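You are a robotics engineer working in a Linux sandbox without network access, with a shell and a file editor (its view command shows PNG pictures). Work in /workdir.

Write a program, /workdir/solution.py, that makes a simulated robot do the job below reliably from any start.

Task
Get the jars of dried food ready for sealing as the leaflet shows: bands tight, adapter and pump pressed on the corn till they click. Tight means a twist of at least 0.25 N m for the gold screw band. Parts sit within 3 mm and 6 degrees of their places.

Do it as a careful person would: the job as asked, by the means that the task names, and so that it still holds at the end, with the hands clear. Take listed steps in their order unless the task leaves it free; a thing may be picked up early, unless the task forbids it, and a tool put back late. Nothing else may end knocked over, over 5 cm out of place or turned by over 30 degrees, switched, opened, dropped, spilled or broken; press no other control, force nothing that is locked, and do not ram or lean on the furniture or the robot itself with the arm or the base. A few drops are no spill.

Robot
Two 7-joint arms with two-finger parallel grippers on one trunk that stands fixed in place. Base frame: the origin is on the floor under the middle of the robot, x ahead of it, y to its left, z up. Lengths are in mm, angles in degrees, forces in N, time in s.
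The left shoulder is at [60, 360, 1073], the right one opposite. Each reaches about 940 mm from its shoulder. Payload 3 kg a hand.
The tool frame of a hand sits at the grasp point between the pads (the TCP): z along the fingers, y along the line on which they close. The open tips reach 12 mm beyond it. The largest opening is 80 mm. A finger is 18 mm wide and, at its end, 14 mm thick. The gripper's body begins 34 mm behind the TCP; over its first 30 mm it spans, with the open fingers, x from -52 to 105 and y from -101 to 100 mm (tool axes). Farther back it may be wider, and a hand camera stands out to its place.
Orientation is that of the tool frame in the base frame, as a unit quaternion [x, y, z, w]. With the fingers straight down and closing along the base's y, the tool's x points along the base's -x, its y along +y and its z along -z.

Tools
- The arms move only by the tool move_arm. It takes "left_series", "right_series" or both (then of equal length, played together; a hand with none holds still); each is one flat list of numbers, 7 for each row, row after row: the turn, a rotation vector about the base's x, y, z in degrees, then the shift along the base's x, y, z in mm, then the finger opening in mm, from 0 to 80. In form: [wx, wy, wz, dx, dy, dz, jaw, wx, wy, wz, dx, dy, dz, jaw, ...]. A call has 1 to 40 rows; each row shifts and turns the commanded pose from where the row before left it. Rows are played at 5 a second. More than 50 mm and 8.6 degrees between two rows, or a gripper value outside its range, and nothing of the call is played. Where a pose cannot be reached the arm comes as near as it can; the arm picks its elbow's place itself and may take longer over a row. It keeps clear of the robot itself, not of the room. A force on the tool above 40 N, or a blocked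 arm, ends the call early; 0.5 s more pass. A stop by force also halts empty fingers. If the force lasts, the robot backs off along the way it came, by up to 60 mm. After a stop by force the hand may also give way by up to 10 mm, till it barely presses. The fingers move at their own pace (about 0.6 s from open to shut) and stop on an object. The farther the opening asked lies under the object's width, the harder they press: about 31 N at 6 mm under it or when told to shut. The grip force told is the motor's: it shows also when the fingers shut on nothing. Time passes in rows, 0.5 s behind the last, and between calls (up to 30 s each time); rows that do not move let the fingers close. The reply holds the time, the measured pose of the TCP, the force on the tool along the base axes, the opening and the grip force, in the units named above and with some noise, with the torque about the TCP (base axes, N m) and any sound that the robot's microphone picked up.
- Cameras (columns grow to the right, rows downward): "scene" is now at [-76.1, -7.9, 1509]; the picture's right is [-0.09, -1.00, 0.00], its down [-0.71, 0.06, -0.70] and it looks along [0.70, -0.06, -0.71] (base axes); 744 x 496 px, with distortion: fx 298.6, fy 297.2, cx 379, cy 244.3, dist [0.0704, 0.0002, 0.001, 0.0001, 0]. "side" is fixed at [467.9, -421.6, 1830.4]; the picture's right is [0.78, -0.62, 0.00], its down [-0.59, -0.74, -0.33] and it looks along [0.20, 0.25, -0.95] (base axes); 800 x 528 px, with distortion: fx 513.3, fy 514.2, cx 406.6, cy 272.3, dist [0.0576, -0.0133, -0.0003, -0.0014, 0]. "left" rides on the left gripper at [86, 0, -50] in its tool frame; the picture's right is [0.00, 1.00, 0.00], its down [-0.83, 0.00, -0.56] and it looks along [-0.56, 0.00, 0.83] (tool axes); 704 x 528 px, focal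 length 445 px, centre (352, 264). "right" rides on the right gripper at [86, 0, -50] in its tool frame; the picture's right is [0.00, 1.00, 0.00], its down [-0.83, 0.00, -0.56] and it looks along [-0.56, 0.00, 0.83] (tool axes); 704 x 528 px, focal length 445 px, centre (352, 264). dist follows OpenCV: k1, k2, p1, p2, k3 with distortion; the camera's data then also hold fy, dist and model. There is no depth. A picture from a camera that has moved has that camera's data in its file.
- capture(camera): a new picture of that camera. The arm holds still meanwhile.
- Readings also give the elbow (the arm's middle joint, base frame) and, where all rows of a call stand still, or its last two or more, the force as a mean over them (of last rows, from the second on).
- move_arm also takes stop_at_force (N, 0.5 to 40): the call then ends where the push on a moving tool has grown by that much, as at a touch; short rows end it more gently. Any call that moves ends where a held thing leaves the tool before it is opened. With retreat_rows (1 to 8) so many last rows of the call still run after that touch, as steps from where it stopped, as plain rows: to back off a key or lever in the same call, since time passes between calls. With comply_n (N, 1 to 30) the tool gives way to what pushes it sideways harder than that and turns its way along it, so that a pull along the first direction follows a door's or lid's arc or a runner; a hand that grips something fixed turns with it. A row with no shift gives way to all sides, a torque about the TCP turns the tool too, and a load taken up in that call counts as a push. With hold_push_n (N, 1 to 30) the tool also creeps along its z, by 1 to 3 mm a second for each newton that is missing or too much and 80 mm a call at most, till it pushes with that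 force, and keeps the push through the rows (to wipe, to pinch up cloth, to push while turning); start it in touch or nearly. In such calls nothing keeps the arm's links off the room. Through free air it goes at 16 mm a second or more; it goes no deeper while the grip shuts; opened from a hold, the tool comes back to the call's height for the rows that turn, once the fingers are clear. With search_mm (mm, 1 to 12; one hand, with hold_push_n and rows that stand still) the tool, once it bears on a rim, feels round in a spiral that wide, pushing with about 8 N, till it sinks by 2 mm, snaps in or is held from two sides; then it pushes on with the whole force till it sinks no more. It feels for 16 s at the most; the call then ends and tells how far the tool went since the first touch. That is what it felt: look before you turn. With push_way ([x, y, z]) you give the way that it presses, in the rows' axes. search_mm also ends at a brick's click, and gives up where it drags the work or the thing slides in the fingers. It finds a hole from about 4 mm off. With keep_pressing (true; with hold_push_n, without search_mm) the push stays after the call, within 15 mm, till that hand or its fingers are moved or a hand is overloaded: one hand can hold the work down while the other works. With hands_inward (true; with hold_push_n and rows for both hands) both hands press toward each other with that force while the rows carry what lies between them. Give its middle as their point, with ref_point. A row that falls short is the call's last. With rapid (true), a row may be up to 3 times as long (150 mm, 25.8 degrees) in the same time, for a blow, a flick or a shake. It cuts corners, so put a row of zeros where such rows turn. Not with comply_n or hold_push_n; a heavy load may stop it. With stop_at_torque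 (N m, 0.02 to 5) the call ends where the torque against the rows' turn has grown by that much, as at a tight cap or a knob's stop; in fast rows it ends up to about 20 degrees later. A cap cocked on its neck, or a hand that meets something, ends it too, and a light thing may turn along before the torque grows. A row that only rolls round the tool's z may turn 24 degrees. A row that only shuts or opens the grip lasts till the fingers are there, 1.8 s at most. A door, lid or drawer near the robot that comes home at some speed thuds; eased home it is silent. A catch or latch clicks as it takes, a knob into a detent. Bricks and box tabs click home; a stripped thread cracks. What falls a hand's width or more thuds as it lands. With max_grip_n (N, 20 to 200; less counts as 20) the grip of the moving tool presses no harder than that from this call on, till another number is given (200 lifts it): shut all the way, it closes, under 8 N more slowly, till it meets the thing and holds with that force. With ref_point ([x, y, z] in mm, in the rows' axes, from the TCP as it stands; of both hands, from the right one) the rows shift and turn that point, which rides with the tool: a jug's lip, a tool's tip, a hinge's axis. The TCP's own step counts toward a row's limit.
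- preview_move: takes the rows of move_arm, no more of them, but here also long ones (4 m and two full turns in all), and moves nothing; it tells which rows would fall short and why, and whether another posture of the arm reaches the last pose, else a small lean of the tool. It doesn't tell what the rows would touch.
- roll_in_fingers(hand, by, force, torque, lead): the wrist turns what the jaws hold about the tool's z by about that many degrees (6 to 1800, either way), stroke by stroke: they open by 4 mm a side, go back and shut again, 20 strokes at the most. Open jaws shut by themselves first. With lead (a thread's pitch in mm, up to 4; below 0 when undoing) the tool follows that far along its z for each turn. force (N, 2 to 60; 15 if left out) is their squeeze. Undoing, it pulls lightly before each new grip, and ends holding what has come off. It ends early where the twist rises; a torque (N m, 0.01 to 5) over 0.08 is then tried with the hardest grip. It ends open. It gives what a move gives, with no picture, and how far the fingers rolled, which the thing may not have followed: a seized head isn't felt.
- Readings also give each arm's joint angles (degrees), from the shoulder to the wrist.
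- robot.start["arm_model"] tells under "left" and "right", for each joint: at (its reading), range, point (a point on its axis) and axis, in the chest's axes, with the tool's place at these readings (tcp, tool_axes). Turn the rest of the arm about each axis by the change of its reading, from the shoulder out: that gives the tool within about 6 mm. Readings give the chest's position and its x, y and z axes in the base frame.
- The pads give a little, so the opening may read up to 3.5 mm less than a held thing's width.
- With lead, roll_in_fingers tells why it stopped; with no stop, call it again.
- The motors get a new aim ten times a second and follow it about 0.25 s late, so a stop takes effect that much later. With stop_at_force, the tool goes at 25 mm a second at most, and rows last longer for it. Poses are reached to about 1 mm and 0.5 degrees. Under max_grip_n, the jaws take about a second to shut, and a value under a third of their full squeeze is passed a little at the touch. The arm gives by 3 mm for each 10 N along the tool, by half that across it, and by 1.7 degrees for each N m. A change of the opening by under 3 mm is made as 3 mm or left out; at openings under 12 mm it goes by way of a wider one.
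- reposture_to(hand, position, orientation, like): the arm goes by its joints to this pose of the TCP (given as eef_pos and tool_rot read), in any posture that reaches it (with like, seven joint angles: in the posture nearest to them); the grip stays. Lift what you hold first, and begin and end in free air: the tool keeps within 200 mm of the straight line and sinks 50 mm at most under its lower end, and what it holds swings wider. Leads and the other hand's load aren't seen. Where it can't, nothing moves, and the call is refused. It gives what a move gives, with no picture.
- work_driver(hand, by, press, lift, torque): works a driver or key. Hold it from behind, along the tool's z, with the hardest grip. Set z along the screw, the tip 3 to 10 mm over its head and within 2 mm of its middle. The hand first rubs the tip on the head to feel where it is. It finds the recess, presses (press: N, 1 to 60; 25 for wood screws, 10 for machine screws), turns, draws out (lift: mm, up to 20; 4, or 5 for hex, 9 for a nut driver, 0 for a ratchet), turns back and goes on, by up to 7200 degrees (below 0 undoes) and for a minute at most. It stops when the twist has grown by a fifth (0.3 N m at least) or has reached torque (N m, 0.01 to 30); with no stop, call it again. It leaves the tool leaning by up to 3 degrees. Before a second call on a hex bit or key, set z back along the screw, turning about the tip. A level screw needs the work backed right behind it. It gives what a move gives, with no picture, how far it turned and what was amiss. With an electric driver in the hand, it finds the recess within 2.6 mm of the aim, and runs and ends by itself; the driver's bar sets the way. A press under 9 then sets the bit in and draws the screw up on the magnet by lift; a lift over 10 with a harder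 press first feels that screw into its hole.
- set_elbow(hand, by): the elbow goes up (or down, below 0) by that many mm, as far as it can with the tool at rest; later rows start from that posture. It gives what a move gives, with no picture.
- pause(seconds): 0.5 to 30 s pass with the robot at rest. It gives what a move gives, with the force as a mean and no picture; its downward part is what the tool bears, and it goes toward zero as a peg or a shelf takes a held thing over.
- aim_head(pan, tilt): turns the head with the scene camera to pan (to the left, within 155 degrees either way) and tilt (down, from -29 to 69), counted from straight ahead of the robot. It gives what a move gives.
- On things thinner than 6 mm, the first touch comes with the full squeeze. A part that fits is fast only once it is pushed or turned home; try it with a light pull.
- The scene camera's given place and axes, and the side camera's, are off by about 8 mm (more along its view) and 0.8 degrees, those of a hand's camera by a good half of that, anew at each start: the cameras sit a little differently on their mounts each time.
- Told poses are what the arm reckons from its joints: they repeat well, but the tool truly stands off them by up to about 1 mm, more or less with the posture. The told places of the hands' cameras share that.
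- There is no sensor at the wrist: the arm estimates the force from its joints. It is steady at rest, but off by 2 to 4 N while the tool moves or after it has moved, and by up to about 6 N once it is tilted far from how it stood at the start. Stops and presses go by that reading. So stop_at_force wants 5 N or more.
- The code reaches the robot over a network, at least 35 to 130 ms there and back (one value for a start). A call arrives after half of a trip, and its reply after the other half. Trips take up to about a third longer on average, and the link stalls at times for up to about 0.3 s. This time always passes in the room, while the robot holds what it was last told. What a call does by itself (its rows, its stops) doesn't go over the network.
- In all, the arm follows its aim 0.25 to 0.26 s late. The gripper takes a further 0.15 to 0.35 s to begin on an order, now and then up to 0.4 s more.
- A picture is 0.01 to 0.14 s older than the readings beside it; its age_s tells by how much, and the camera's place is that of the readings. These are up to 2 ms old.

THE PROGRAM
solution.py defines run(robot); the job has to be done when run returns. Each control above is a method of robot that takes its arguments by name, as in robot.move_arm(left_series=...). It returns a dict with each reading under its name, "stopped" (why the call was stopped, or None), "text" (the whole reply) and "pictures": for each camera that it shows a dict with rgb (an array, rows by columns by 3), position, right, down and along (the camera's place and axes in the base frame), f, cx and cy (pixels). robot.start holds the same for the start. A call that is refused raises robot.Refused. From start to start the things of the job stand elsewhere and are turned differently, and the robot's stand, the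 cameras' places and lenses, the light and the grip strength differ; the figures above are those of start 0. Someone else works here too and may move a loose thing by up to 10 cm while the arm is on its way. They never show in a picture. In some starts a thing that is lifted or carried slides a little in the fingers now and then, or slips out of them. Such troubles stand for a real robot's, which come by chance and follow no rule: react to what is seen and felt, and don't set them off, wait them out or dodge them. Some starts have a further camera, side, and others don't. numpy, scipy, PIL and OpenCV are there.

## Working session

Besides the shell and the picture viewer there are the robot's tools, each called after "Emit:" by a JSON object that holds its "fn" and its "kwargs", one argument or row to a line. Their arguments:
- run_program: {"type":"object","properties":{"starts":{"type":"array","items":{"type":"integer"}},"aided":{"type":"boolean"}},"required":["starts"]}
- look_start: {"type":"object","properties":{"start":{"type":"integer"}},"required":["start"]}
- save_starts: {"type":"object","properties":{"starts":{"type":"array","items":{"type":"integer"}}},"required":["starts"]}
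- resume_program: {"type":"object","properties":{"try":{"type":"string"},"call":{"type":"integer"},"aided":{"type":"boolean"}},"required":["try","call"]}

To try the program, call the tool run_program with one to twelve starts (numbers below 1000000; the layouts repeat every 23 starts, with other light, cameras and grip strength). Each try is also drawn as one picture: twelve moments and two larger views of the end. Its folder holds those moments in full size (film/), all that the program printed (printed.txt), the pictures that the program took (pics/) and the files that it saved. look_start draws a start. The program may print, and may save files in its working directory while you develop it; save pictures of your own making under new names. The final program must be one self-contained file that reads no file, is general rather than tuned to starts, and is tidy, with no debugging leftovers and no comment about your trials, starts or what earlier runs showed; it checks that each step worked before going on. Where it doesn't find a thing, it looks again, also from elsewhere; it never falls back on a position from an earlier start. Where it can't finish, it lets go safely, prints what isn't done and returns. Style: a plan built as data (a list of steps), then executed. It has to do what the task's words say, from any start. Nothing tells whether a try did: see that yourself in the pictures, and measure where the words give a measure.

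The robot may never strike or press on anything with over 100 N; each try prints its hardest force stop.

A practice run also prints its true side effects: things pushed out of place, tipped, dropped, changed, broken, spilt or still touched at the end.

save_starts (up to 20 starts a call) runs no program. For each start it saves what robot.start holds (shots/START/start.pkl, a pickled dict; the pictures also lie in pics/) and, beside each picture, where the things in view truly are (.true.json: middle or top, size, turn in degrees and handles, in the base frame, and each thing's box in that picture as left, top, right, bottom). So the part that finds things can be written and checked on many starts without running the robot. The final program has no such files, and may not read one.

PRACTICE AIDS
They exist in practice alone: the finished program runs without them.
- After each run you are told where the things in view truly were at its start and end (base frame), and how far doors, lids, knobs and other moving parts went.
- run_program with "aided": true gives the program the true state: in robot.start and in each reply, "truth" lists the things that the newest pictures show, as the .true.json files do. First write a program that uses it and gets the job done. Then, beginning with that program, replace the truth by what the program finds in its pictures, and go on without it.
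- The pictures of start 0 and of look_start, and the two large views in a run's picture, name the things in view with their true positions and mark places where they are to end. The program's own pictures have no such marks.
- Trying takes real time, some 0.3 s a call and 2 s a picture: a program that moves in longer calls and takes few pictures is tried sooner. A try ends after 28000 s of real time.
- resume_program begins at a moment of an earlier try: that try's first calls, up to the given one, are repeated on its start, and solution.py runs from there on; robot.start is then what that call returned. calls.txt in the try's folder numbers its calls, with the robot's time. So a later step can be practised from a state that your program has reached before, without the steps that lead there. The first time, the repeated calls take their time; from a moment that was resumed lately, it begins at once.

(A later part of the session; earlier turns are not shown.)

```bash
cd /workdir && ls dev && wc -l dev/p*.py solution.py
```

```text
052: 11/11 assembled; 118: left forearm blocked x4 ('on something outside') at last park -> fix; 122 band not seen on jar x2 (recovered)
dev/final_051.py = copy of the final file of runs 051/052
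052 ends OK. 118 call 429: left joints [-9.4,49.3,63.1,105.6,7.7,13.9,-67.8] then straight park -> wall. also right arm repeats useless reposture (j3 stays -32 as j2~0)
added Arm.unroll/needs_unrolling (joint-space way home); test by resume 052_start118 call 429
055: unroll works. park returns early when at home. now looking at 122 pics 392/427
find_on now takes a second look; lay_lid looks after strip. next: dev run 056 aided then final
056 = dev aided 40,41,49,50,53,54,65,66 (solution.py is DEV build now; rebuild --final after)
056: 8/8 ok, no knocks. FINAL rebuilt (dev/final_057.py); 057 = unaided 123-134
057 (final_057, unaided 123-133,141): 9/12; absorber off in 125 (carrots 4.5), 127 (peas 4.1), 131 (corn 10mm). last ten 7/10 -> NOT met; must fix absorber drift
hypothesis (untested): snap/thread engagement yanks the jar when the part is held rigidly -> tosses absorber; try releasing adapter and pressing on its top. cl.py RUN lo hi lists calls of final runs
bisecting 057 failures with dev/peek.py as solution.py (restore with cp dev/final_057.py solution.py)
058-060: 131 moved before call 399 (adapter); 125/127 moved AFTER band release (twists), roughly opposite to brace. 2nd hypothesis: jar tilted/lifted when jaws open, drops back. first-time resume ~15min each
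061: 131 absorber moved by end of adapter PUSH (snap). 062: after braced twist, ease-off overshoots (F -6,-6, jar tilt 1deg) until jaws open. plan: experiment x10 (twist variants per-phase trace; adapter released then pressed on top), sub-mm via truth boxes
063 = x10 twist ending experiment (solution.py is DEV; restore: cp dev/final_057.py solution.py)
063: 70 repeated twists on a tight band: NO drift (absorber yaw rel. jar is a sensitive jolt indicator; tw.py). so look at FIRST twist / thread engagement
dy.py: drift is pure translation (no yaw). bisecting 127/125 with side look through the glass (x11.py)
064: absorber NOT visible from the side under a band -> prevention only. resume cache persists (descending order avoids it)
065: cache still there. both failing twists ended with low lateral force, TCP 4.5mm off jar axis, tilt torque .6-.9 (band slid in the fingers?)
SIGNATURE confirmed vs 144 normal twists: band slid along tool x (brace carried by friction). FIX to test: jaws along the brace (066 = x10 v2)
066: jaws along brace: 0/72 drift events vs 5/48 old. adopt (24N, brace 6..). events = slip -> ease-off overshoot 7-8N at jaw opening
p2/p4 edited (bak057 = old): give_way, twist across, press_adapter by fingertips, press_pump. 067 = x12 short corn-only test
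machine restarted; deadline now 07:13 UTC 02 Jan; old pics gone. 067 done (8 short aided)
067: fingertip press NOT better (rms 1.9 vs held 1.4; one 40N stop). hypothesis rejected; analysing direction
068 = x12 slow stepping held adapter w/ trace.txt
a.png
ad.py
ad2.py
b.png
b122.py
bak042
bak046
bak050
bak057
bak079
base0.py
base1.py
cl.py
det.pkl
dr.py
ds.py
dy.py
e.py
e1.py
e2.py
e3.py
e4.py
e5.py
e6.py
e7.py
e8.py
ed.py
ends.py
ends_051.png
ends_052.png
ends_057.png
ends_079.png
ev.py
final_051.py
final_057.py
final_079.py
fl.pkl
fl.py
fl2.py
fp.py
ik.py
ld.py
leaf.png
lg.sh
lk.py
m2.py
mk.py
mont.py
p1.py
p2.py
p3.py
p4.py
p4_087.py
pb.py
peek.py
peek2.py
peek3.py
ph.png
pl.py
pumps.pkl
rc.py
se.py
side0.png
side12.png
side18.png
side6.png
sv.py
t.py
t1.py
t10.py
t11.py
t110.png
t12.py
t13.py
t14.py
t15.py
t16.py
t17.py
t18.py
t19.py
t2.py
t20.py
t21.py
t22.py
t23.py
t24.py
t3.py
t30.py
t31.py
t32.py
t33.py
t34.py
t35.py
t4.py
t40.py
t41.py
t42.py
t43.py
t44.py
t45.py
t5.py
t6.py
t7.py
t8.py
t9.py
tail.py
tile.py
tr.py
tw.py
tw2.py
tw3.py
tw4.py
ty.py
u.py
v0.py
x1.py
x10.py
x11.py
x12.py
x13.py
x14.py
x15.py
x16.py
x17.py
x18.py
x19.py
x2.py
x20.py
x3.py
x4.py
x5.py
x6.py
x7.py
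x8.py
x9.py
   663 dev/p1.py
   335 dev/p2.py
   254 dev/p3.py
   628 dev/p4.py
   622 dev/p4_087.py
    16 dev/pb.py
     8 dev/peek.py
    16 dev/peek2.py
     5 dev/peek3.py
    33 dev/pl.py
  1969 solution.py
  4549 total
```

```bash
cd /workdir && cat dev/p4.py
```

```text
# ---------------------------------------------------------------------------------------------
# The job
# ---------------------------------------------------------------------------------------------

TWIST = 0.35            # N m: what counts as tight, with room for the error of the reading
MOST_TWIST = 0.75       # N m: where a turn ends, to spare the thread
BAND_BEYOND = 0.6       # how far past the lid's middle, as the camera sees it, a band is aimed
PRESS_FITS = ("adapter", "pump")


class Job:
    """The robot at the table: one method for each kind of step."""

    def __init__(self, robot):
        self.left, self.right = self.arms = Arm(robot, "left"), Arm(robot, "right")
        self.scene = Scene()
        self.tray_homes = {}
        self.vantage = 0    # grows as a step keeps failing: close looks then come from elsewhere

    # -- getting about

    def park(self, arm):
        middle = self.scene.holder.middle[1] if self.scene.holder else -70
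        home = arm.upright(np.array([530, middle + 440 * arm.side, TABLE + 300]))
        if np.linalg.norm(arm.pose.position - home.position) < 30:
            return
        if not arm.needs_unrolling():
            arm.travel(home, self.scene.ceiling())
        if arm.needs_unrolling():
            arm.unroll(home, self.scene.ceiling())

    def go(self, arm, goal):
        """Takes an arm to a pose, with the other one out of its way."""
        self.park(self.left if arm is self.right else self.right)
        if abs(arm.joints[2]) > 45 and not arm.load:
            self.park(arm)
        arm.travel(goal, self.scene.ceiling())

    def look_at(self, arm, target, distance):
        self.go(arm, arm.viewpoint(target, distance))
        return arm.look()

    # -- getting to know the table

    def find_holder(self):
        for x, y in ((720, -60), (650, -220), (650, 120), (850, -60)):
            holder, match = find_holder(self.look_at(self.right, np.array([x, y, TABLE]), 400))
            if match > 0.45:
                self.scene.set_holder(holder)
                return
        raise Trouble("the holder is not to be seen")

    def calibrate(self, name):
        """Finds out how a hand's camera sits, by rolling the hand over a ring."""
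        arm = getattr(self, name)
        rings = [ring_of(self.scene.holder, food).at(18.5) for food in FOODS]
        ring = min(rings, key=lambda top: apart(top, arm.shoulder))
        stations = [(ring, 110, roll) for roll in (-120, 0, 120)]
        stations += [(np.mean(rings, axis=0), 200, roll) for roll in (120, 0, -120)]
        views = []
        for station in stations:
            self.go(arm, arm.pointing(*station))
            views.append(arm.look())
        arm.cast = colour_cast([view.picture for view in views])
        mount, holder, count, error = calibrate(views, self.scene.holder)
        if count < 8 or error > 0.8:
            raise Trouble("the rings do not fit together")
        arm.mount = mount
        self.scene.set_holder(holder)

    def survey(self, arm, thorough):
        """Looks over an arm's half of the table for its tray and the loose parts."""
        scene = self.scene
        middle = scene.holder.middle[1]

        def spot(x, y):
            return np.array([x, middle + arm.side * y, TABLE])

        ahead = bearing(spot(730, 290) - arm.shoulder)
        poses = [watching(spot(730, 290), 400, attitude(ahead + yaw * arm.side, -10))
                 for yaw in (95, 0, -95)]
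        spots = [(610, 290)] + thorough * [(600, 100), (820, 100), (820, 360), (600, 400)]
        views = []
        for pose in poses + [arm.viewpoint(spot(x, y), 380) for x, y in spots]:
            self.go(arm, pose)
            views.append(arm.look())
        for view in views:
            view.hide(*(thing.skin() for thing in scene.placed()))

        def half(step, z):
            across = middle + 320 * arm.side + np.arange(-340, 340, step)
            return grid(np.arange(400, 1060, step), across, z)

        def on_this_side(thing):
            return (thing.middle[1] - middle) * arm.side > 0

        tray, match = find_tray(views, half(2, TABLE + TRAY_RIM))
        if match > 0.45:
            scene.trays = [other for other in scene.trays if not on_this_side(other)] + [tray]
        if not any(map(on_this_side, scene.trays)):
            raise Trouble(f"the {arm.name} tray is not to be seen")
        scene.loose = [thing for thing in scene.loose if not on_this_side(thing)]
        floors = scene.floor(half(5, 0).reshape(-1, 3))
        for thing in filter(on_this_side, find_parts(views, (*HOLDS, "stand"), floors)):
            scene.note(thing)

    def locate_holder(self, arm):
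        """Measures the holder's pose anew."""
        scene = self.scene
        middle = scene.holder.middle
        for x, y in ((0, 0), (-70, 60), (40, -60)):
            view = self.look_at(arm, middle + [x, y * arm.side, 0], 380)
            guess = find_holder(view)[0]
            seats = {food: sight(view, scene.seat(food).over(ring_of(guess, food).foot))
                     for food in FOODS}
            seats = {food: seat for food, seat in seats.items() if seat}
            if len(seats) > 2:
                scene.set_holder(holder_under(seats))
                return
        raise Trouble("the holder is not to be seen")

    def census(self):
        held = [arm.load for arm in self.arms if arm.load]
        return Counter(thing.kind for thing in self.scene.loose + self.scene.placed() + held)

    def take_stock(self):
        """Looks for the loose parts with the hands that are free; harder if some are missing.
        Where there seem to be too many of a kind, the indistinct ones do not count."""
        for thorough in (False, True):
            for arm in self.arms:
                if not arm.load:
                    self.survey(arm, thorough)
            surplus = (self.census() - PARTS).keys() & PARTS
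            self.scene.loose = [thing for thing in self.scene.loose
                                if thing.edges > 0.85 or thing.kind not in surplus]
            missing = PARTS - self.census()
            if not missing:
                return
        print("Not to be seen: " + ", ".join(missing.elements()))

    def recover(self):
        """After a trouble: lets go of what is not to be carried, and finds everything anew."""
        for arm in self.arms:
            if not arm.load and arm.jaw == 0:
                arm.set_jaws(min(arm.width + 15, OPEN))
        if len(self.scene.trays) == 2:
            self.locate_holder(self.left if self.right.load else self.right)
            self.take_stock()

    def draw_holder_near(self):
        """Pinches the walls of the two nearest rings together and slides the holder, if need be."""
        arm, scene = self.right, self.scene
        shift = plan_pull(scene, *self.arms)
        if np.linalg.norm(shift) < 12:
            return

        def pinch(first, second):
            return arm.across((first.at(16) + second.at(16)) / 2, second.foot - first.foot)

        rings = sorted((ring_of(scene.holder, food) for food in FOODS), key=lambda r: r.foot[0])[:2]
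        arm.jaw = 64
        self.go(arm, pinch(*rings).backed(1.5 * HOVER))
        view = arm.look()
        rings = [sight(view, ring) for ring in rings]
        if not all(rings):
            raise Trouble("the holder is no longer where it was")
        arm.grip(pinch(*rings), 41.5)
        arm.move(arm.aim.shifted(shift), stride=10)
        arm.release(64)
        self.locate_holder(arm)

    # -- fetching

    def take(self, grasp):
        if not grasp.arm:
            raise Trouble("there is no way to take the part")
        arm, hold = grasp.arm, HOLDS[grasp.thing.kind]
        arm.jaw = hold.opening
        self.go(arm, grasp.pose.backed(HOVER + 20 * self.vantage))
        thing, load = sight(arm.look(), grasp.thing), grasp.pose.holding(grasp.thing)
        try:
            if not thing:
                raise Trouble(f"the {load.kind} is not to be seen where it was")
            arm.grip(pose_for(load, thing, grasp.pose.rotation), hold.width, hold.squeeze)
        except Trouble:
            self.scene.snags.append(fingertips(grasp.pose, hold.opening))
            raise
        arm.load = load
        self.scene.loose = [other for other in self.scene.loose if other is not grasp.thing]
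        return arm

    def choose(self, kind, food):
        """A grasp of a part for a stack. If need be, things are first moved to make it possible."""
        scene = self.scene
        for limit in 2 * [AWKWARD] + 5 * [np.inf]:
            things = [thing for thing in scene.loose if thing.kind == kind]
            if not things:
                raise Trouble(f"no {kind} is to be seen")
            grasp = plan_grasp(scene, self.arms, things, scene.place(kind, food))
            if grasp.cost < limit:
                return grasp
            if not (self.relay(things[0], food) or grasp.arm or self.roll_near(kind)):
                break
        raise Trouble(f"the {kind} is out of reach")

    def roll_near(self, kind):
        """Rolls a part that lies too far off nearer, till the fingers can get well round it.
        Tells whether anything was moved."""
        for strokes in range(8):
            if not any(self.rake(thing) for thing in self.scene.loose if thing.kind == kind):
                break
        return strokes > 0

    def rake(self, pump):
        """Makes one stroke at a lying pump, if that brings it nearer and leaves room for a finger.
        A tray that is in the way is drawn back first."""
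        arm = min(self.arms, key=lambda arm: apart(arm.shoulder, pump.foot))
        way = np.cross(pump.axis, UP)
        gain = way @ unit(at_height(arm.shoulder - pump.middle, 0))
        if pump.kind != "pump" or abs(gain) < 0.3 or arm.slack(arm.upright(pump.middle)) > -25:
            return False
        way = unit(gain * way)
        tray = self.scene.tray_near(arm.shoulder)
        if tray.distance(pump.middle + 150 * way) < 0 < tray.distance(pump.middle):
            if arm not in self.tray_homes:
                self.tray_homes[arm] = tray.middle
                lengthwise = heading((tray.yaw + 45) % 90 - 45)
                self.slide_tray(arm, tray.middle - max(tray.middle[0] - 620, 60) * lengthwise)
                return True
            if tray.distance(pump.middle) < 2 * RAKE + 2:
                return False
        plan = plan_rake(self.scene, arm, pump, way)
        if not plan:
            return False
        hook, arm.jaw = plan
        self.go(arm, hook.shifted(14 * UP))
        arm.feel(5, hook)
        drawn = arm.aim.shifted(RAKE * way)
        arm.feel(15, drawn, drawn.backed(15))
        arm.release(OPEN)
        self.survey(arm, False)
        return True

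    def slide_tray(self, arm, goal):
        """Drags the tray on an arm's side to a place, under the fingertips."""
        for _ in range(5):
            middle = self.scene.tray_near(arm.shoulder).middle
            if apart(middle, goal) < 15:
                return
            touch = arm.upright(at_height(middle, TABLE + TRAY + 12))
            arm.jaw = 50
            self.go(arm, touch.backed(25))
            arm.feel(6, touch.backed(-2))
            arm.push(12, [arm.aim] * 3 + arm.path(arm.aim, arm.aim.shifted(goal - middle), 5))
            arm.release(OPEN)
            self.survey(arm, False)
        raise Trouble("the tray does not slide")

    def return_trays(self):
        for arm, home in self.tray_homes.items():
            self.stand_back()
            self.slide_tray(arm, home)

    def relay(self, thing, food):
        """Moves a part that lies awkwardly to a free spot, or else a part that is in its way."""
        for part in sorted(self.scene.loose, key=lambda part: apart(part.middle, thing.middle)):
            if part.kind in HOLDS and apart(part.middle, thing.middle) < 150:
                grasp, spot = plan_relay(self.scene, self.arms, part, food)
                if grasp.arm:
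                    self.take(grasp)
                    self.set_aside(grasp.arm, [spot])
                    return True
        return False

    def fetch(self, kind, food):
        """Gets a part into a hand that can set it on a stack. Returns that hand's plan."""
        if not any(arm.load for arm in self.arms):
            self.take(self.choose(kind, food))
        site = Site(self.scene, self.scene.place(kind, food))
        plan = cheapest(site.approach(arm, arm.load) for arm in self.arms
                        if arm.load and arm.load.kind == kind)
        if not plan.arm:
            self.stand_back()
            raise Trouble(f"the {kind} could not be seated as it was held")
        return plan

    def set_aside(self, arm, spots):
        """Sets a load down at one of these spots; from a little higher if the fingers need that."""
        for rise in (0, 5, 10):
            plan = cheapest(Site(self.scene, spot.over(spot.foot, rise)).approach(arm, arm.load)
                            for spot in spots)
            if plan.arm:
                self.go(arm, plan.pose.shifted(15 * UP))
                arm.feel(6, plan.pose.shifted(-(2 + rise) * UP))
                self.scene.loose.append(plan.thing.over(plan.thing.foot, -rise))
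                arm.release(HOLDS[plan.thing.kind].opening)
                return
        raise Trouble(f"there is no room to set the {arm.load.kind} down")

    def bring(self, kind, food):
        """Brings a part to just over its seat. Returns the arm and the tool's pose at the end."""
        hold = HOLDS[kind]
        plan = self.fetch(kind, food)
        arm = plan.arm
        aside = max((peeking(plan.pose, kind, by) for by in (60, -60)), key=arm.slack)
        for peek in (peeking(plan.pose, kind), aside):
            self.go(arm, peek)
            view = arm.look()
            arm.find_load(view)
            if sight(view, self.scene.seat(food)):
                break
        self.find_seat(view, food)
        pose = pose_for(arm.load, self.scene.place(kind, food), plan.pose.rotation)
        arm.move(pose.shifted(hold.peek[1] * UP), pose.shifted((hold.entry + 6) * UP), stride=25)
        self.left.clicks = self.right.clicks = 0
        return arm, pose

    def clicked(self):
        """Whether there has been a click since the last part was brought."""
        return any(arm.clicks for arm in self.arms)

    def leave(self, arm, food, opening):
        self.scene.stacks[food].append(self.scene.place(arm.load.kind, food))
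        arm.release(opening)

    # -- looking at a stack

    def handier_arm(self, food):
        """The right arm, unless it is too short to work upright on a stack, or the left one is
        there already and can do it."""
        top = self.scene.place("lid", food).at(HOVER + 25)
        left, right = (arm.slack(arm.upright(top)) for arm in self.arms)
        is_there = left > 10 and apart(self.left.pose.position, top) < 60
        return self.left if is_there or right < min(left, 0) else self.right

    def look_down(self, arm, food):
        top = self.scene.seat(food).top
        if np.linalg.norm(arm.pose.to_tool(top) - HOVER * UP) > 35 or arm.jaw < 30:
            arm.jaw = OPEN
            self.go(arm, arm.pointing(top, HOVER + 10, 40 * self.vantage * (-1) ** self.vantage))
        return arm.look()

    def find_seat(self, view, food):
        """Measures where a stack stands. Returns its top part as the picture shows it."""
        seat = sight(view, self.scene.seat(food))
        if not seat:
            raise Trouble(f"the {self.scene.seat(food).kind} is not where it should be")
        self.scene.set_stack(food, seat.middle)
        return seat

    def find_on(self, kind, food):
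        """A part on a stack, as a close look from one side or another shows it; else None."""
        arm, place = self.handier_arm(food), self.scene.place(kind, food)

        def shown_in(view):
            if kind in ("band", "adapter"):
                return sight_collar(view, place)
            return sight(view, place, 13) or sight(view, place, 26)

        part = shown_in(self.look_down(arm, food))
        if part:
            return part
        roll = arm.wrist(arm.aim)[1]
        roll -= np.copysign(120, roll)
        self.go(arm, arm.pointing(self.scene.seat(food).top, HOVER + 10, roll))
        return shown_in(arm.look())

    def is_on(self, kind, food):
        """Whether an earlier attempt has left this part on the stack. Where there seem to be too
        many or too few of its kind, it may have fallen off or on, and a look decides."""
        stack, surplus = self.scene.stacks[food], self.census()[kind] - PARTS[kind]
        if any(arm.load for arm in self.arms):
            return False
        if stack[-1].kind == kind:
            if surplus > 0 and not self.find_on(kind, food):
                stack.pop()
        elif surplus < 0 and kind not in PRESS_FITS and self.find_on(kind, food):
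            stack.append(self.scene.place(kind, food))
        return stack[-1].kind == kind

    # -- the leaflet's steps

    def stand_jar(self, food):
        arm = self.right
        if not self.is_on(food, food):
            arm, pose = self.bring(food, food)
            arm.probe(pose.shifted(-3 * UP), 3 + 0.75 * HOLDS[food].entry, 1.5)
            self.leave(arm, food, OPEN)
        self.find_seat(self.look_down(arm, food), food)

    def lay_absorber(self, food):
        """The fingers do not fit into a jar beside an absorber. So they let go of it at the rim,
        and then draw it to the middle under their tips."""
        if not self.is_on("absorber", food):
            arm, pose = self.bring("absorber", food)
            tips = pose.to_base(corners(finger_boxes(arm.width)))[..., 2].min()
            arm.feel(7, pose.shifted((self.scene.seat(food).at(99)[2] - tips) * UP))
            self.leave(arm, food, arm.width + 4.5)
        arm = self.handier_arm(food)
        for tolerance in (0.9, 0.9, 1.1, 1.4, 1.8, 2.2):
            view = self.look_down(arm, food)
            jar = self.find_seat(view, food)
            absorber = sight(view, self.scene.place("absorber", food), 13)
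            if not absorber:
                raise Trouble("the absorber is not to be seen in the jar")
            way = at_height(jar.foot - absorber.foot, 0)
            if np.linalg.norm(way) < tolerance:
                return
            touch = arm.upright(absorber.at(28) + 0.3 * way)
            arm.set_jaws(0)
            arm.move(touch.backed(20))
            arm.feel(5, touch.backed(-3))
            if arm.pose.position[2] < touch.position[2] + 5:
                goal = arm.aim.shifted(way + 0.5 * unit(way))
                arm.push(4, [arm.aim] * 2 + arm.path(arm.aim, goal, 1.5))
            arm.move(arm.aim.backed(40))
        raise Trouble("the absorber does not stay in the middle")

    def lay_lid(self, food):
        """A lid is let go just over the jar, so as not to jolt it. One that clings to a pad is
        stripped off on the jar's rim, and one that lies off the middle is laid on anew."""
        for _ in range(4):
            if self.is_on("lid", food):
                self.lift_lid(food)
            arm, pose = self.bring("lid", food)
            arm.feel(6, pose.shifted(2 * UP))
            self.leave(arm, food, OPEN)
            place = self.scene.seat(food)
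            lid = sight(arm.look(), place)
            if not lid:
                arm.set_jaws(HOLDS["lid"].width + 7)
                arm.feel(20, pose.shifted(-12 * UP))
                arm.release(OPEN)
                lid = self.find_on("lid", food)
            if lid and apart(lid.foot, place.foot) < 1.8:
                return
        raise Trouble("the lid does not stay in the middle")

    def lift_lid(self, food):
        """Takes a lid off its jar with the very ends of the fingers, clear of the neck."""
        lid, arm = self.find_on("lid", food), self.handier_arm(food)
        if not lid:
            raise Trouble("the lid is not to be seen on the jar")
        line = np.cross(UP, lid.foot - self.scene.seat(food).foot)
        self.take(Grasp(0, arm, lid, arm.across(lid.middle + 9.5 * UP, line)))
        self.scene.stacks[food].pop()

    def set_band(self, food):
        """A band is let go as soon as it is over the lid, so that it drops on the thread without
        jolting the jar. One that tips in the fingers has caught on the lid with its high side:
        it is eased that way and levelled."""
        arm, pose = self.bring("band", food)
        arm.probe(pose.shifted(10 * UP - BAND_BEYOND * pose.rotation[:, 0]), 2, 0.8)
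        for _ in range(4):
            arm.find_load(arm.look())
            band = arm.pose.carrying(arm.load)
            if band.tilt < 3.5:
                self.leave(arm, food, OPEN)
                return
            eased = arm.aim.shifted(UP - 1.2 * unit(at_height(band.axis, 0)))
            level = eased.turned(swing(band.axis, UP), band.middle).shifted(-UP)
            if np.linalg.norm(turn_between(pose.rotation, level.rotation)) > 18:
                break
            arm.feel(8, eased, level.raised_to(pose.position[2] + 9))
        raise Trouble("the band catches on the lid")

    def run_band_down(self, food):
        """Gets a band on its thread, and turns it lightly till it is home. One that is cocked or
        rests on the lid is taken off again."""
        scene, turned = self.scene, False
        for _ in range(7):
            if not self.is_on("band", food):
                self.set_band(food)
            band, place = self.find_on("band", food), scene.place("band", food)
            if not band:
                raise Trouble("the band is not to be seen on the jar")
            arm, rise = self.handier_arm(food), band.middle[2] - place.middle[2]
            if band.tilt > min(COCKED) / 3 or rise > 2.5 * THREAD:
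                self.take(plan_grasp(scene, [arm], [band], place))
                scene.stacks[food].pop()
            elif rise > THREAD / 2 or not turned:
                self.twist(arm, place.over(band.middle, rise), 270, 8)
                turned = True
            else:
                scene.set_stack(food, band.middle)
                return
        raise Trouble("the band does not take the thread")

    def screw_band(self, food):
        """For the last of the way the jar is pressed down and braced against its ring, or it
        would turn along too soon."""
        if self.scene.seat(food).kind == food:
            self.lay_absorber(food)
            self.lay_lid(food)
        self.run_band_down(food)
        arm, band = self.handier_arm(food), self.scene.seat(food)
        if not any(self.twist(arm, band, 30, 24, brace) > TWIST for brace in (4, 5, 6, 8, 10)):
            raise Trouble("the band does not get tight")
        if sight(self.look_down(arm, food), self.scene.place("absorber", food), 13):
            self.unscrew_band(arm, food)
            self.scene.stacks[food].pop()
            raise Trouble("the lid is missing under the band")

    def unscrew_band(self, arm, food):
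        band = self.scene.seat(food)
        self.twist(arm, band, -60, 24, 8)
        for rise in (0, THREAD):
            self.twist(arm, band.over(band.foot, rise), -270, 8)
        self.take(plan_grasp(self.scene, [arm], [band.over(band.foot, THREAD)], band))
        self.scene.stacks[food].pop()
        self.stand_back()

    def twist(self, arm, band, angle, force, brace=0):
        """Presses a band down and turns it clockwise. Returns the twist that it took in the end.
        The jaws shut along the way of a brace, for across it the band would slide out of them."""
        point = band.at(13)
        inward = unit(at_height(self.scene.holder.middle - band.foot, 0))
        halfway = arm.across(point, inward) if brace else arm.upright(point)
        start = halfway.turned(angle / 2 * UP, point)
        arm.jaw = OPEN
        arm.move(start.backed(HOVER))
        arm.grip(start, HOLDS["band"].width)
        strokes = [start] * 7 + [start.turned(-share * angle * UP, start.position)
                                 for share in np.linspace(0, 1, 6 + abs(angle) // 10)]
        twist = arm.push(force, strokes, brace * inward, let_go=True, stop_at_torque=MOST_TWIST)
        arm.release(OPEN)
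        return twist

    def set_adapter(self, food):
        """The adapter is let go just over the lid, so that it finds its seat by itself: held, it
        would jolt the jar and shift the absorber. Then it is gripped anew."""
        hold = HOLDS["adapter"]
        arm, pose = self.bring("adapter", food)
        arm.feel(6, pose.shifted(hold.entry * UP))
        self.scene.stacks[food].append(self.scene.place("adapter", food))
        arm.let_go(hold.opening)
        arm.grip(pose.shifted(8 * UP), hold.width)
        return arm

    def set_pump(self, food):
        arm, pose = self.bring("pump", food)
        arm.probe(pose.shifted(3 * UP), 3, 1.8)
        self.scene.stacks[food].append(self.scene.place("pump", food))
        return arm

    def press_on(self, kind, food):
        """A part that has not clicked is let go all the same, for it would lift the jar. The next
        attempt grips it afresh where it sits."""
        if not self.is_on(kind, food):
            self.push_home(self.set_pump(food) if kind == "pump" else self.set_adapter(food), food)
        elif not self.clicked():
            place = self.scene.seat(food)
            part = self.find_on(kind, food) or place
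            self.push_home(self.take(plan_grasp(self.scene, self.arms, [part], place)), food)
        else:
            self.find_seat(self.look_down(self.right, food), food)
        if not self.clicked():
            raise Trouble(f"the {kind} did not click")

    def push_home(self, arm, food):
        """Presses the top part of a stack harder and harder till it clicks, and lets go of it."""
        for force in (20, 25, 30, 30):
            if not self.clicked():
                arm.push(force)
        arm.release(HOLDS[self.scene.seat(food).kind].opening)
        self.find_seat(arm.look(), food)

    def stand_back(self):
        """Sets down what a hand still holds, and takes both hands clear."""
        for arm in self.arms:
            if arm.load:
                self.set_aside(arm, free_spots(self.scene, arm.pose.carrying(arm.load)))
            self.park(arm)


@dataclass(frozen=True)
class Step:
    title: str
    action: object
    arguments: tuple = ()


ATTEMPTS = 8
PLAN = [
    Step("find the holder", Job.find_holder),
    Step("calibrate the right camera", Job.calibrate, ("right",)),
    Step("calibrate the left camera", Job.calibrate, ("left",)),
    Step("look over the trays", Job.take_stock),
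    Step("bring the holder within reach", Job.draw_holder_near),
    *[Step(f"stand the {food} in the holder", Job.stand_jar, (food,)) for food in FOODS],
    *[Step(f"lay an absorber on the {food}", Job.lay_absorber, (food,)) for food in FOODS],
    *[Step(f"lay a lid on the {food}", Job.lay_lid, (food,)) for food in FOODS],
    *[Step(f"screw a band on the {food}", Job.screw_band, (food,))
      for food in FOODS if food != "corn"],
    Step("press the adapter on the corn", Job.press_on, ("adapter", "corn")),
    Step("press the pump into the adapter", Job.press_on, ("pump", "corn")),
]
TIDY_UP = [
    Step("push the trays back", Job.return_trays),
    Step("take the hands clear", Job.stand_back),
]


def attempt(job, step, refused):
    """Carries out a step, several times if need be. Tells whether it worked."""
    for number in range(ATTEMPTS):
        job.vantage = number // 2
        try:
            if number:
                job.recover()
            step.action(job, *step.arguments)
            return True
        except (Trouble, refused) as trouble:
            print(f"{step.title}: {trouble}")
    return False


def run(robot):
    """Follows the plan up to the first step that cannot be done, and tidies up in any case."""
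    job = Job(robot)
    undone = list(dropwhile(lambda step: attempt(job, step, robot.Refused), PLAN))
    undone += [step for step in TIDY_UP if not attempt(job, step, robot.Refused)]
    if undone:
        print("Not done: " + "; ".join(step.title for step in undone))
    else:
        print("The jars are ready for sealing.")
```

```bash
cd /workdir && cat dev/p2.py
```

```text
# ---------------------------------------------------------------------------------------------
# Moving
# ---------------------------------------------------------------------------------------------

OPEN = 80.0                                 # the jaws' widest opening
FULL_SQUEEZE = 200                          # as a limit of the grip, this lifts it
REACH = 712.0                               # from the shoulder to the middle of the wrist
UPPER_ARM, FOREARM = 326.6, 392.8
WRIST_SPAN = 148.0                          # how far the tool may roll from its middle position
SAG = 50.0                                  # how far the hand may sink when it goes by the joints
CAMERA = np.array([86.0, 0.0, -50.0])       # the hand camera in the tool's frame
CAMERA_AXIS = np.array([-0.5624, 0.0, 0.8268])
HAND_BODY = np.array([[(-24, -102, -60), (24, 102, -34)], [(-33, -102, -100), (33, 102, -60)],
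                      [(-53, -20, -86), (114, 20, -44)], [(-48, -48, -290), (48, 48, -100)]])


class Trouble(Exception):
    """Something did not go as it should."""


def attitude(yaw, pitch=0.0):
    """Fingers down, the camera toward the robot at yaw 0. A negative pitch lifts the camera."""
    return turn([0, 0, yaw]) @ turn([0, 180 - pitch, 0])


def watching(target, distance, rotation):
    """The pose of this orientation in which the camera looks at a target."""
    return Pose(target - rotation @ (CAMERA + distance * CAMERA_AXIS), rotation)


def swing(start, end):
    """The shortest turn that takes one direction to another."""
    axis = np.cross(start, end)
    angle = np.degrees(np.arctan2(np.linalg.norm(axis), start @ end))
    return angle * (unit(axis) if np.linalg.norm(axis) > 1e-6 else spokes(start, 1)[0])


def lean_of(pose):
    return float(np.linalg.norm(swing(-UP, pose.rotation[:, 2])))


def finger_boxes(opening):
    """The fingers as boxes (low corner, high corner) in the tool's frame."""
    half = opening / 2
    finger = np.array([[(-9, half, -10), (9, half + 14.5, 12)],
                       [(-11, half + 3, -34), (11, half + 27, -10)]])
    return np.concatenate([finger, np.sort(finger * [1, -1, 1], axis=1)])


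def fingertips(pose, opening):
    return pose.to_base(np.array([(0, side * (opening / 2 + 7), 12) for side in (1, -1)]))


def hand_boxes(opening):
    return np.concatenate([finger_boxes(opening), HAND_BODY])


def corners(boxes):
    return boxes[:, list(product((0, 1), repeat=3)), [0, 1, 2]]


def clearance(pose, opening, points):
    """How near the hand comes to any of these points."""
    boxes = hand_boxes(opening)
    local = pose.to_tool(points)[:, None]
    outside = np.maximum(np.maximum(boxes[:, 0] - local, local - boxes[:, 1]), 0)
    return float(np.sqrt((outside ** 2).sum(-1).min(initial=1e4)))


class Arm:
    """One arm with its gripper and camera. aim is the commanded pose, pose the measured one."""

    def __init__(self, robot, name):
        self.robot, self.name = robot, name
        self.side = 1 if name == "left" else -1
        self.shoulder = np.array([60.0, 360.0 * self.side, 1073.0])
        self.mount = np.zeros(6)
        self.cast = colour_cast([robot.start["pictures"][name]])
        self.load = None
        self.clicks = 0
        self.read(robot.start)
        self.aim, self.jaw = self.pose, OPEN

    def read(self, reply):
        rotation = Rotation.from_quat(reply[f"{self.name}_tool_rot"]).as_matrix()
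        self.pose = Pose(np.array(reply[f"{self.name}_eef_pos"], float), rotation)
        self.joints = list(reply[f"{self.name}_joint angles"])
        self.width = reply[f"{self.name}_gripper_width"]
        self.force = np.array(reply[f"{self.name}_contact_force"], float)
        self.torque = np.array(reply[f"{self.name}_wrist_torque"], float)
        self.stopped = reply["stopped"]
        self.clicks += any("snap" in line for line in reply["text"].splitlines() if "heard" in line)

    # -- what it can reach

    def middle_yaw(self, position):
        return bearing(position - self.shoulder) - 45 * self.side

    def posture(self, pose):
        """With the elbow up: the wrist's distance from the shoulder, its bend and its roll."""
        fingers = pose.rotation[:, 2]
        forearm = last_joint = pose.position - 207 * fingers - self.shoulder
        for _ in range(3):
            offset = unit(forearm - (forearm @ fingers) * fingers)
            wrist = last_joint - 88 * offset
            length, ahead = np.linalg.norm(wrist), unit(at_height(wrist, 0))
            cosine = (length ** 2 + FOREARM ** 2 - UPPER_ARM ** 2) / (2 * length * FOREARM)
            dip = 0.21 + np.arccos(min(cosine, 1)) - np.arcsin(wrist[2] / length)
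            forearm = np.cos(dip) * ahead - np.sin(dip) * UP
        downward = np.degrees(-fingers @ (np.sin(dip) * ahead + np.cos(dip) * UP))
        sideways = 40 * (fingers[0] * ahead[1] - fingers[1] * ahead[0]) ** 2
        return length, downward + sideways, wrap(bearing(-offset @ pose.rotation) + 45 * self.side)

    def slack(self, pose):
        """How far this pose is from the arm's limits; below 0 beyond them."""
        length, bend, roll = self.posture(pose)
        return min(REACH - length, 3 * (bend - 8), 2 * (WRIST_SPAN - abs(roll)))

    def wrist(self, pose):
        """The tool's lean as a rotation vector, and its roll from the wrist's middle position."""
        lean = swing(-UP, pose.rotation[:, 2])
        yaw = bearing(-turn(-lean) @ pose.rotation[:, 0])
        roll = self.posture(pose)[2]
        return lean, roll + wrap(yaw - self.middle_yaw(pose.position) - roll)

    def posed(self, position, lean, roll):
        return Pose(position, turn(lean) @ attitude(self.middle_yaw(position) + roll))

    def upright(self, position, roll=0.0):
        return self.posed(position, np.zeros(3), roll)

    def across(self, position, line):
        """The upright pose in which the jaws shut along a line."""
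        return self.upright(position, (bearing(line) - self.middle_yaw(position)) % 180 - 90)

    def pointing(self, target, distance, roll):
        """A pose that points the fingers at a target, as upright as the arm's length allows."""
        sideways = unit(np.cross(target - self.shoulder, UP))
        poses = [self.posed(target + distance * turn(lean * sideways) @ UP, lean * sideways, roll)
                 for lean in range(0, 50, 5)]
        return next((pose for pose in poses if self.slack(pose) > 30), poses[-1])

    def viewpoint(self, target, distance):
        """A pose from which the camera looks down on a target."""
        def cost(pose):
            slant = np.linalg.norm(swing(-UP, pose.rotation @ CAMERA_AXIS))
            outward = pose.rotation[:, 2] @ unit(at_height(target - self.shoulder, 0))
            return (slant + 0.4 * lean_of(pose) + 5 * max(0, 30 - self.slack(pose))
                    + 0.05 * abs(self.wrist(pose)[1]) + 50 * max(0, -outward))

        return min((watching(target, distance, attitude(yaw, pitch))
                    for yaw in range(0, 360, 15) for pitch in (0, -12, -24)), key=cost)

    # -- motion

    def path(self, start, end, stride=35.0, twist=8.0):
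        """Poses on the straight way between two poses, turning the way the wrist can."""
        first, last = (np.hstack([pose.position, *self.wrist(pose)]) for pose in (start, end))
        change = last - first
        swung = self.middle_yaw(end.position) - self.middle_yaw(start.position)
        count = max(np.linalg.norm(change[:3]) / stride,
                    (np.linalg.norm(change[3:6]) + abs(change[6] + swung) + abs(swung) / 3) / twist)
        steps = np.linspace(first, last, int(count) + 2)[1:]
        return [self.posed(step[:3], step[3:6], step[6]) for step in steps]

    def route(self, waypoints, stride):
        legs = zip((self.aim, *waypoints), waypoints)
        return [pose for start, end in legs for pose in self.path(start, end, stride)]

    def play(self, poses, **options):
        """Moves through these poses, one to a row. Tells whether the motion was stopped."""
        for first in range(0, len(poses), 40):
            rows = []
            for pose in poses[first:first + 40]:
                rows += [*turn_between(self.aim.rotation, pose.rotation),
                         *(pose.position - self.aim.position), self.jaw]
                self.aim = pose
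            series = {f"{self.name}_series": [float(value) for value in rows]}
            self.read(self.robot.move_arm(**series, **options))
            self.follow_up()
            if self.stopped:
                return True
        return False

    def follow_up(self):
        """Draws the aim toward the measured pose, which scatters a little about the true aim."""
        shift = self.pose.position - self.aim.position
        twist = turn_between(self.aim.rotation, self.pose.rotation)
        lost = self.stopped or np.linalg.norm(shift) > 1.6 or np.linalg.norm(twist) > 1.2
        share = 1.0 if lost else 0.3
        self.aim = self.aim.turned(share * twist, self.aim.position).shifted(share * shift)

    def move(self, *waypoints, stride=35.0):
        """Moves through free air."""
        stopped = self.play(self.route(waypoints, stride))
        self.check_load()
        if stopped:
            raise Trouble(f"the {self.name} arm was stopped: {self.stopped}")
        if np.linalg.norm(self.pose.position - waypoints[-1].position) > 12:
            raise Trouble(f"the {self.name} arm fell short")

    def feel(self, force, *waypoints):
        """Moves slowly and stops at a touch. Tells whether it touched."""
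        touched = self.play(self.route(waypoints, 4.5), stop_at_force=force)
        self.check_load()
        return touched

    def probe(self, goal, short, spacing):
        """Feels its way down to a pose, or at most so far short of it. Where something is in the
        way, it tries at spots round about. Unlike rubbing, this does not shake the work."""
        for number in range(24):
            spot = goal.shifted(0.6 * spacing * np.sqrt(number) * heading(137.5 * number))
            if number:
                lifted = self.aim.shifted(2 * UP)
                self.move(lifted, spot.raised_to(lifted.position[2]))
            self.feel(6, spot)
            if self.pose.position[2] < goal.position[2] + short:
                return
        raise Trouble(f"the {self.load.kind} does not go down to its seat")

    def push(self, force, poses=None, brace=0 * UP, let_go=False, **options):
        """Presses down, at rest or on the way through these poses, and then eases off.

        Under such a load the arm gives upward and outward, so the rows draw it inward. brace is
        a further shift, made once the push has built up. After a click, or with let_go, the jaws
        open while some of the push still holds the work flat. Returns the twist that this frees.
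        """
        clicks = self.clicks
        outward = 0.11 * force * unit(at_height(self.aim.position - self.shoulder, 0))
        poses = [pose.shifted(brace * np.clip(row / 6 - 0.5, 0, 1) - outward * min(1, row / 3))
                 for row, pose in enumerate(poses or [self.aim] * 8, 1)]
        if self.play(poses, hold_push_n=force, push_way=[0, 0, -1], **options):
            return options["stop_at_torque"] if "torque" in self.stopped else 0
        twist = self.torque[2]
        give = 0.5 * force * UP + 0.85 * (outward - brace)
        self.play(self.path(self.aim, self.aim.shifted(0.4 * give), 3))
        if let_go or self.clicks > clicks:
            self.let_go(min(self.width + 11, OPEN))
        twist -= self.torque[2]
        self.play(self.path(self.aim, self.aim.shifted(0.6 * give), 3))
        return twist

    def hang(self, goal):
        """How far the hand and its load reach below the TCP on the way to a pose."""
        points = corners(hand_boxes(OPEN)).reshape(-1, 3)
        if self.load:
            points = np.concatenate([points, self.load.skin()])
        return max(-(points @ pose.rotation[2]).min()
                   for pose in [self.aim] + self.path(self.aim, goal))

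    def travel(self, goal, ceiling):
        """Goes to a pose with the hand and its load above the ceiling on the way."""
        height = ceiling + self.hang(goal)
        self.move(self.aim.raised_to(height), goal.raised_to(height), goal)

    def needs_unrolling(self):
        """With the upper arm rolled, the elbow swings far out as the hand is drawn straight back.
        An open jar is carried straight all the same, for it has to stay level."""
        return abs(self.joints[2]) > 30 and not (self.load and self.load.kind in FOODS)

    def unroll(self, goal, ceiling):
        """Goes to an upright pose by the joints, to end with the elbow straight up."""
        height = ceiling + self.hang(goal) + SAG
        self.play(self.path(self.aim, self.aim.raised_to(height)))
        over, inward = goal.raised_to(height), -self.side * bearing(goal.position - self.shoulder)
        with suppress(self.robot.Refused):
            self.read(self.robot.reposture_to(
                hand=self.name, position=over.position.tolist(),
                orientation=Rotation.from_matrix(over.rotation).as_quat().tolist(),
                like=[inward, 0, 0, 120, 0, 60, -45]))
            self.aim = over
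            self.follow_up()
        self.travel(goal, ceiling)

    def set_jaws(self, opening, **options):
        self.jaw = opening
        for _ in range(3):
            before = self.width
            self.play([self.aim] * 2, **options)
            if abs(self.width - opening) < 2 or abs(self.width - before) < 0.6:
                break

    def grip(self, pose, width, squeeze=FULL_SQUEEZE):
        """Feels its way to a pose and shuts the jaws on something of this width."""
        self.feel(8, pose.backed(-0.8 * pose.to_tool(self.aim.position)[2]), pose)
        if np.linalg.norm(self.pose.position - pose.position) > 3:
            raise Trouble("the fingers met something on their way in")
        opening = self.jaw
        self.set_jaws(0, max_grip_n=squeeze)
        shut = self.width
        if abs(shut - width) > 3:
            self.set_jaws(opening)
            raise Trouble(f"the jaws shut to {shut:.0f} mm instead of {width:.0f} mm")

    def let_go(self, opening):
        self.load = None
        self.set_jaws(opening)

    def release(self, opening):
        """Lets go and draws the hand back."""
        self.let_go(opening)
        self.move(self.aim.backed(HOVER), stride=20)

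    def find_load(self, view):
        """Sees how the load sits between the jaws, and leaves it out of the picture's account.
        Glass shows too many edges to be searched for widely."""
        def fitted(guess):
            return fit(view, guess, (3, 1, 3, 0.3, 4, 0), pose.rotation)

        pose = self.pose
        best = kept = fitted(pose.carrying(self.load))
        slips = () if kept.kind in FOODS else product((0, -4, 4, -8, 8), (0, -2.5, 2.5))
        for tilt, depth in slips:
            slid = pose.turned(tilt * pose.rotation[:, 1], pose.position)
            guess = slid.shifted(depth * view.axes[2]).carrying(self.load)
            thing = fitted(slide_to_edges(view, guess, 8.5, view.axes[:2] * [[0.2], [0.6]]))
            if thing.edges > max(best.edges, kept.edges + 0.12):
                best = thing
        if best.edges > 0.5:
            self.load = pose.holding(best)
        view.hide(pose.carrying(self.load).skin())

    def check_load(self):
        if self.load and self.width < HOLDS[self.load.kind].width - 6:
            kind, self.load = self.load.kind, None
            raise Trouble(f"the {kind} slipped out of the fingers")

    def look(self):
        """A picture from the hand's camera, with the fingers left out of account."""
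        picture = self.robot.capture(camera=self.name)["pictures"][self.name]
        view = View(picture, self.mount, self.cast)
        view.hide(*self.pose.to_base(corners(finger_boxes(self.width) + np.array([[-1], [1]]))))
        return view
```

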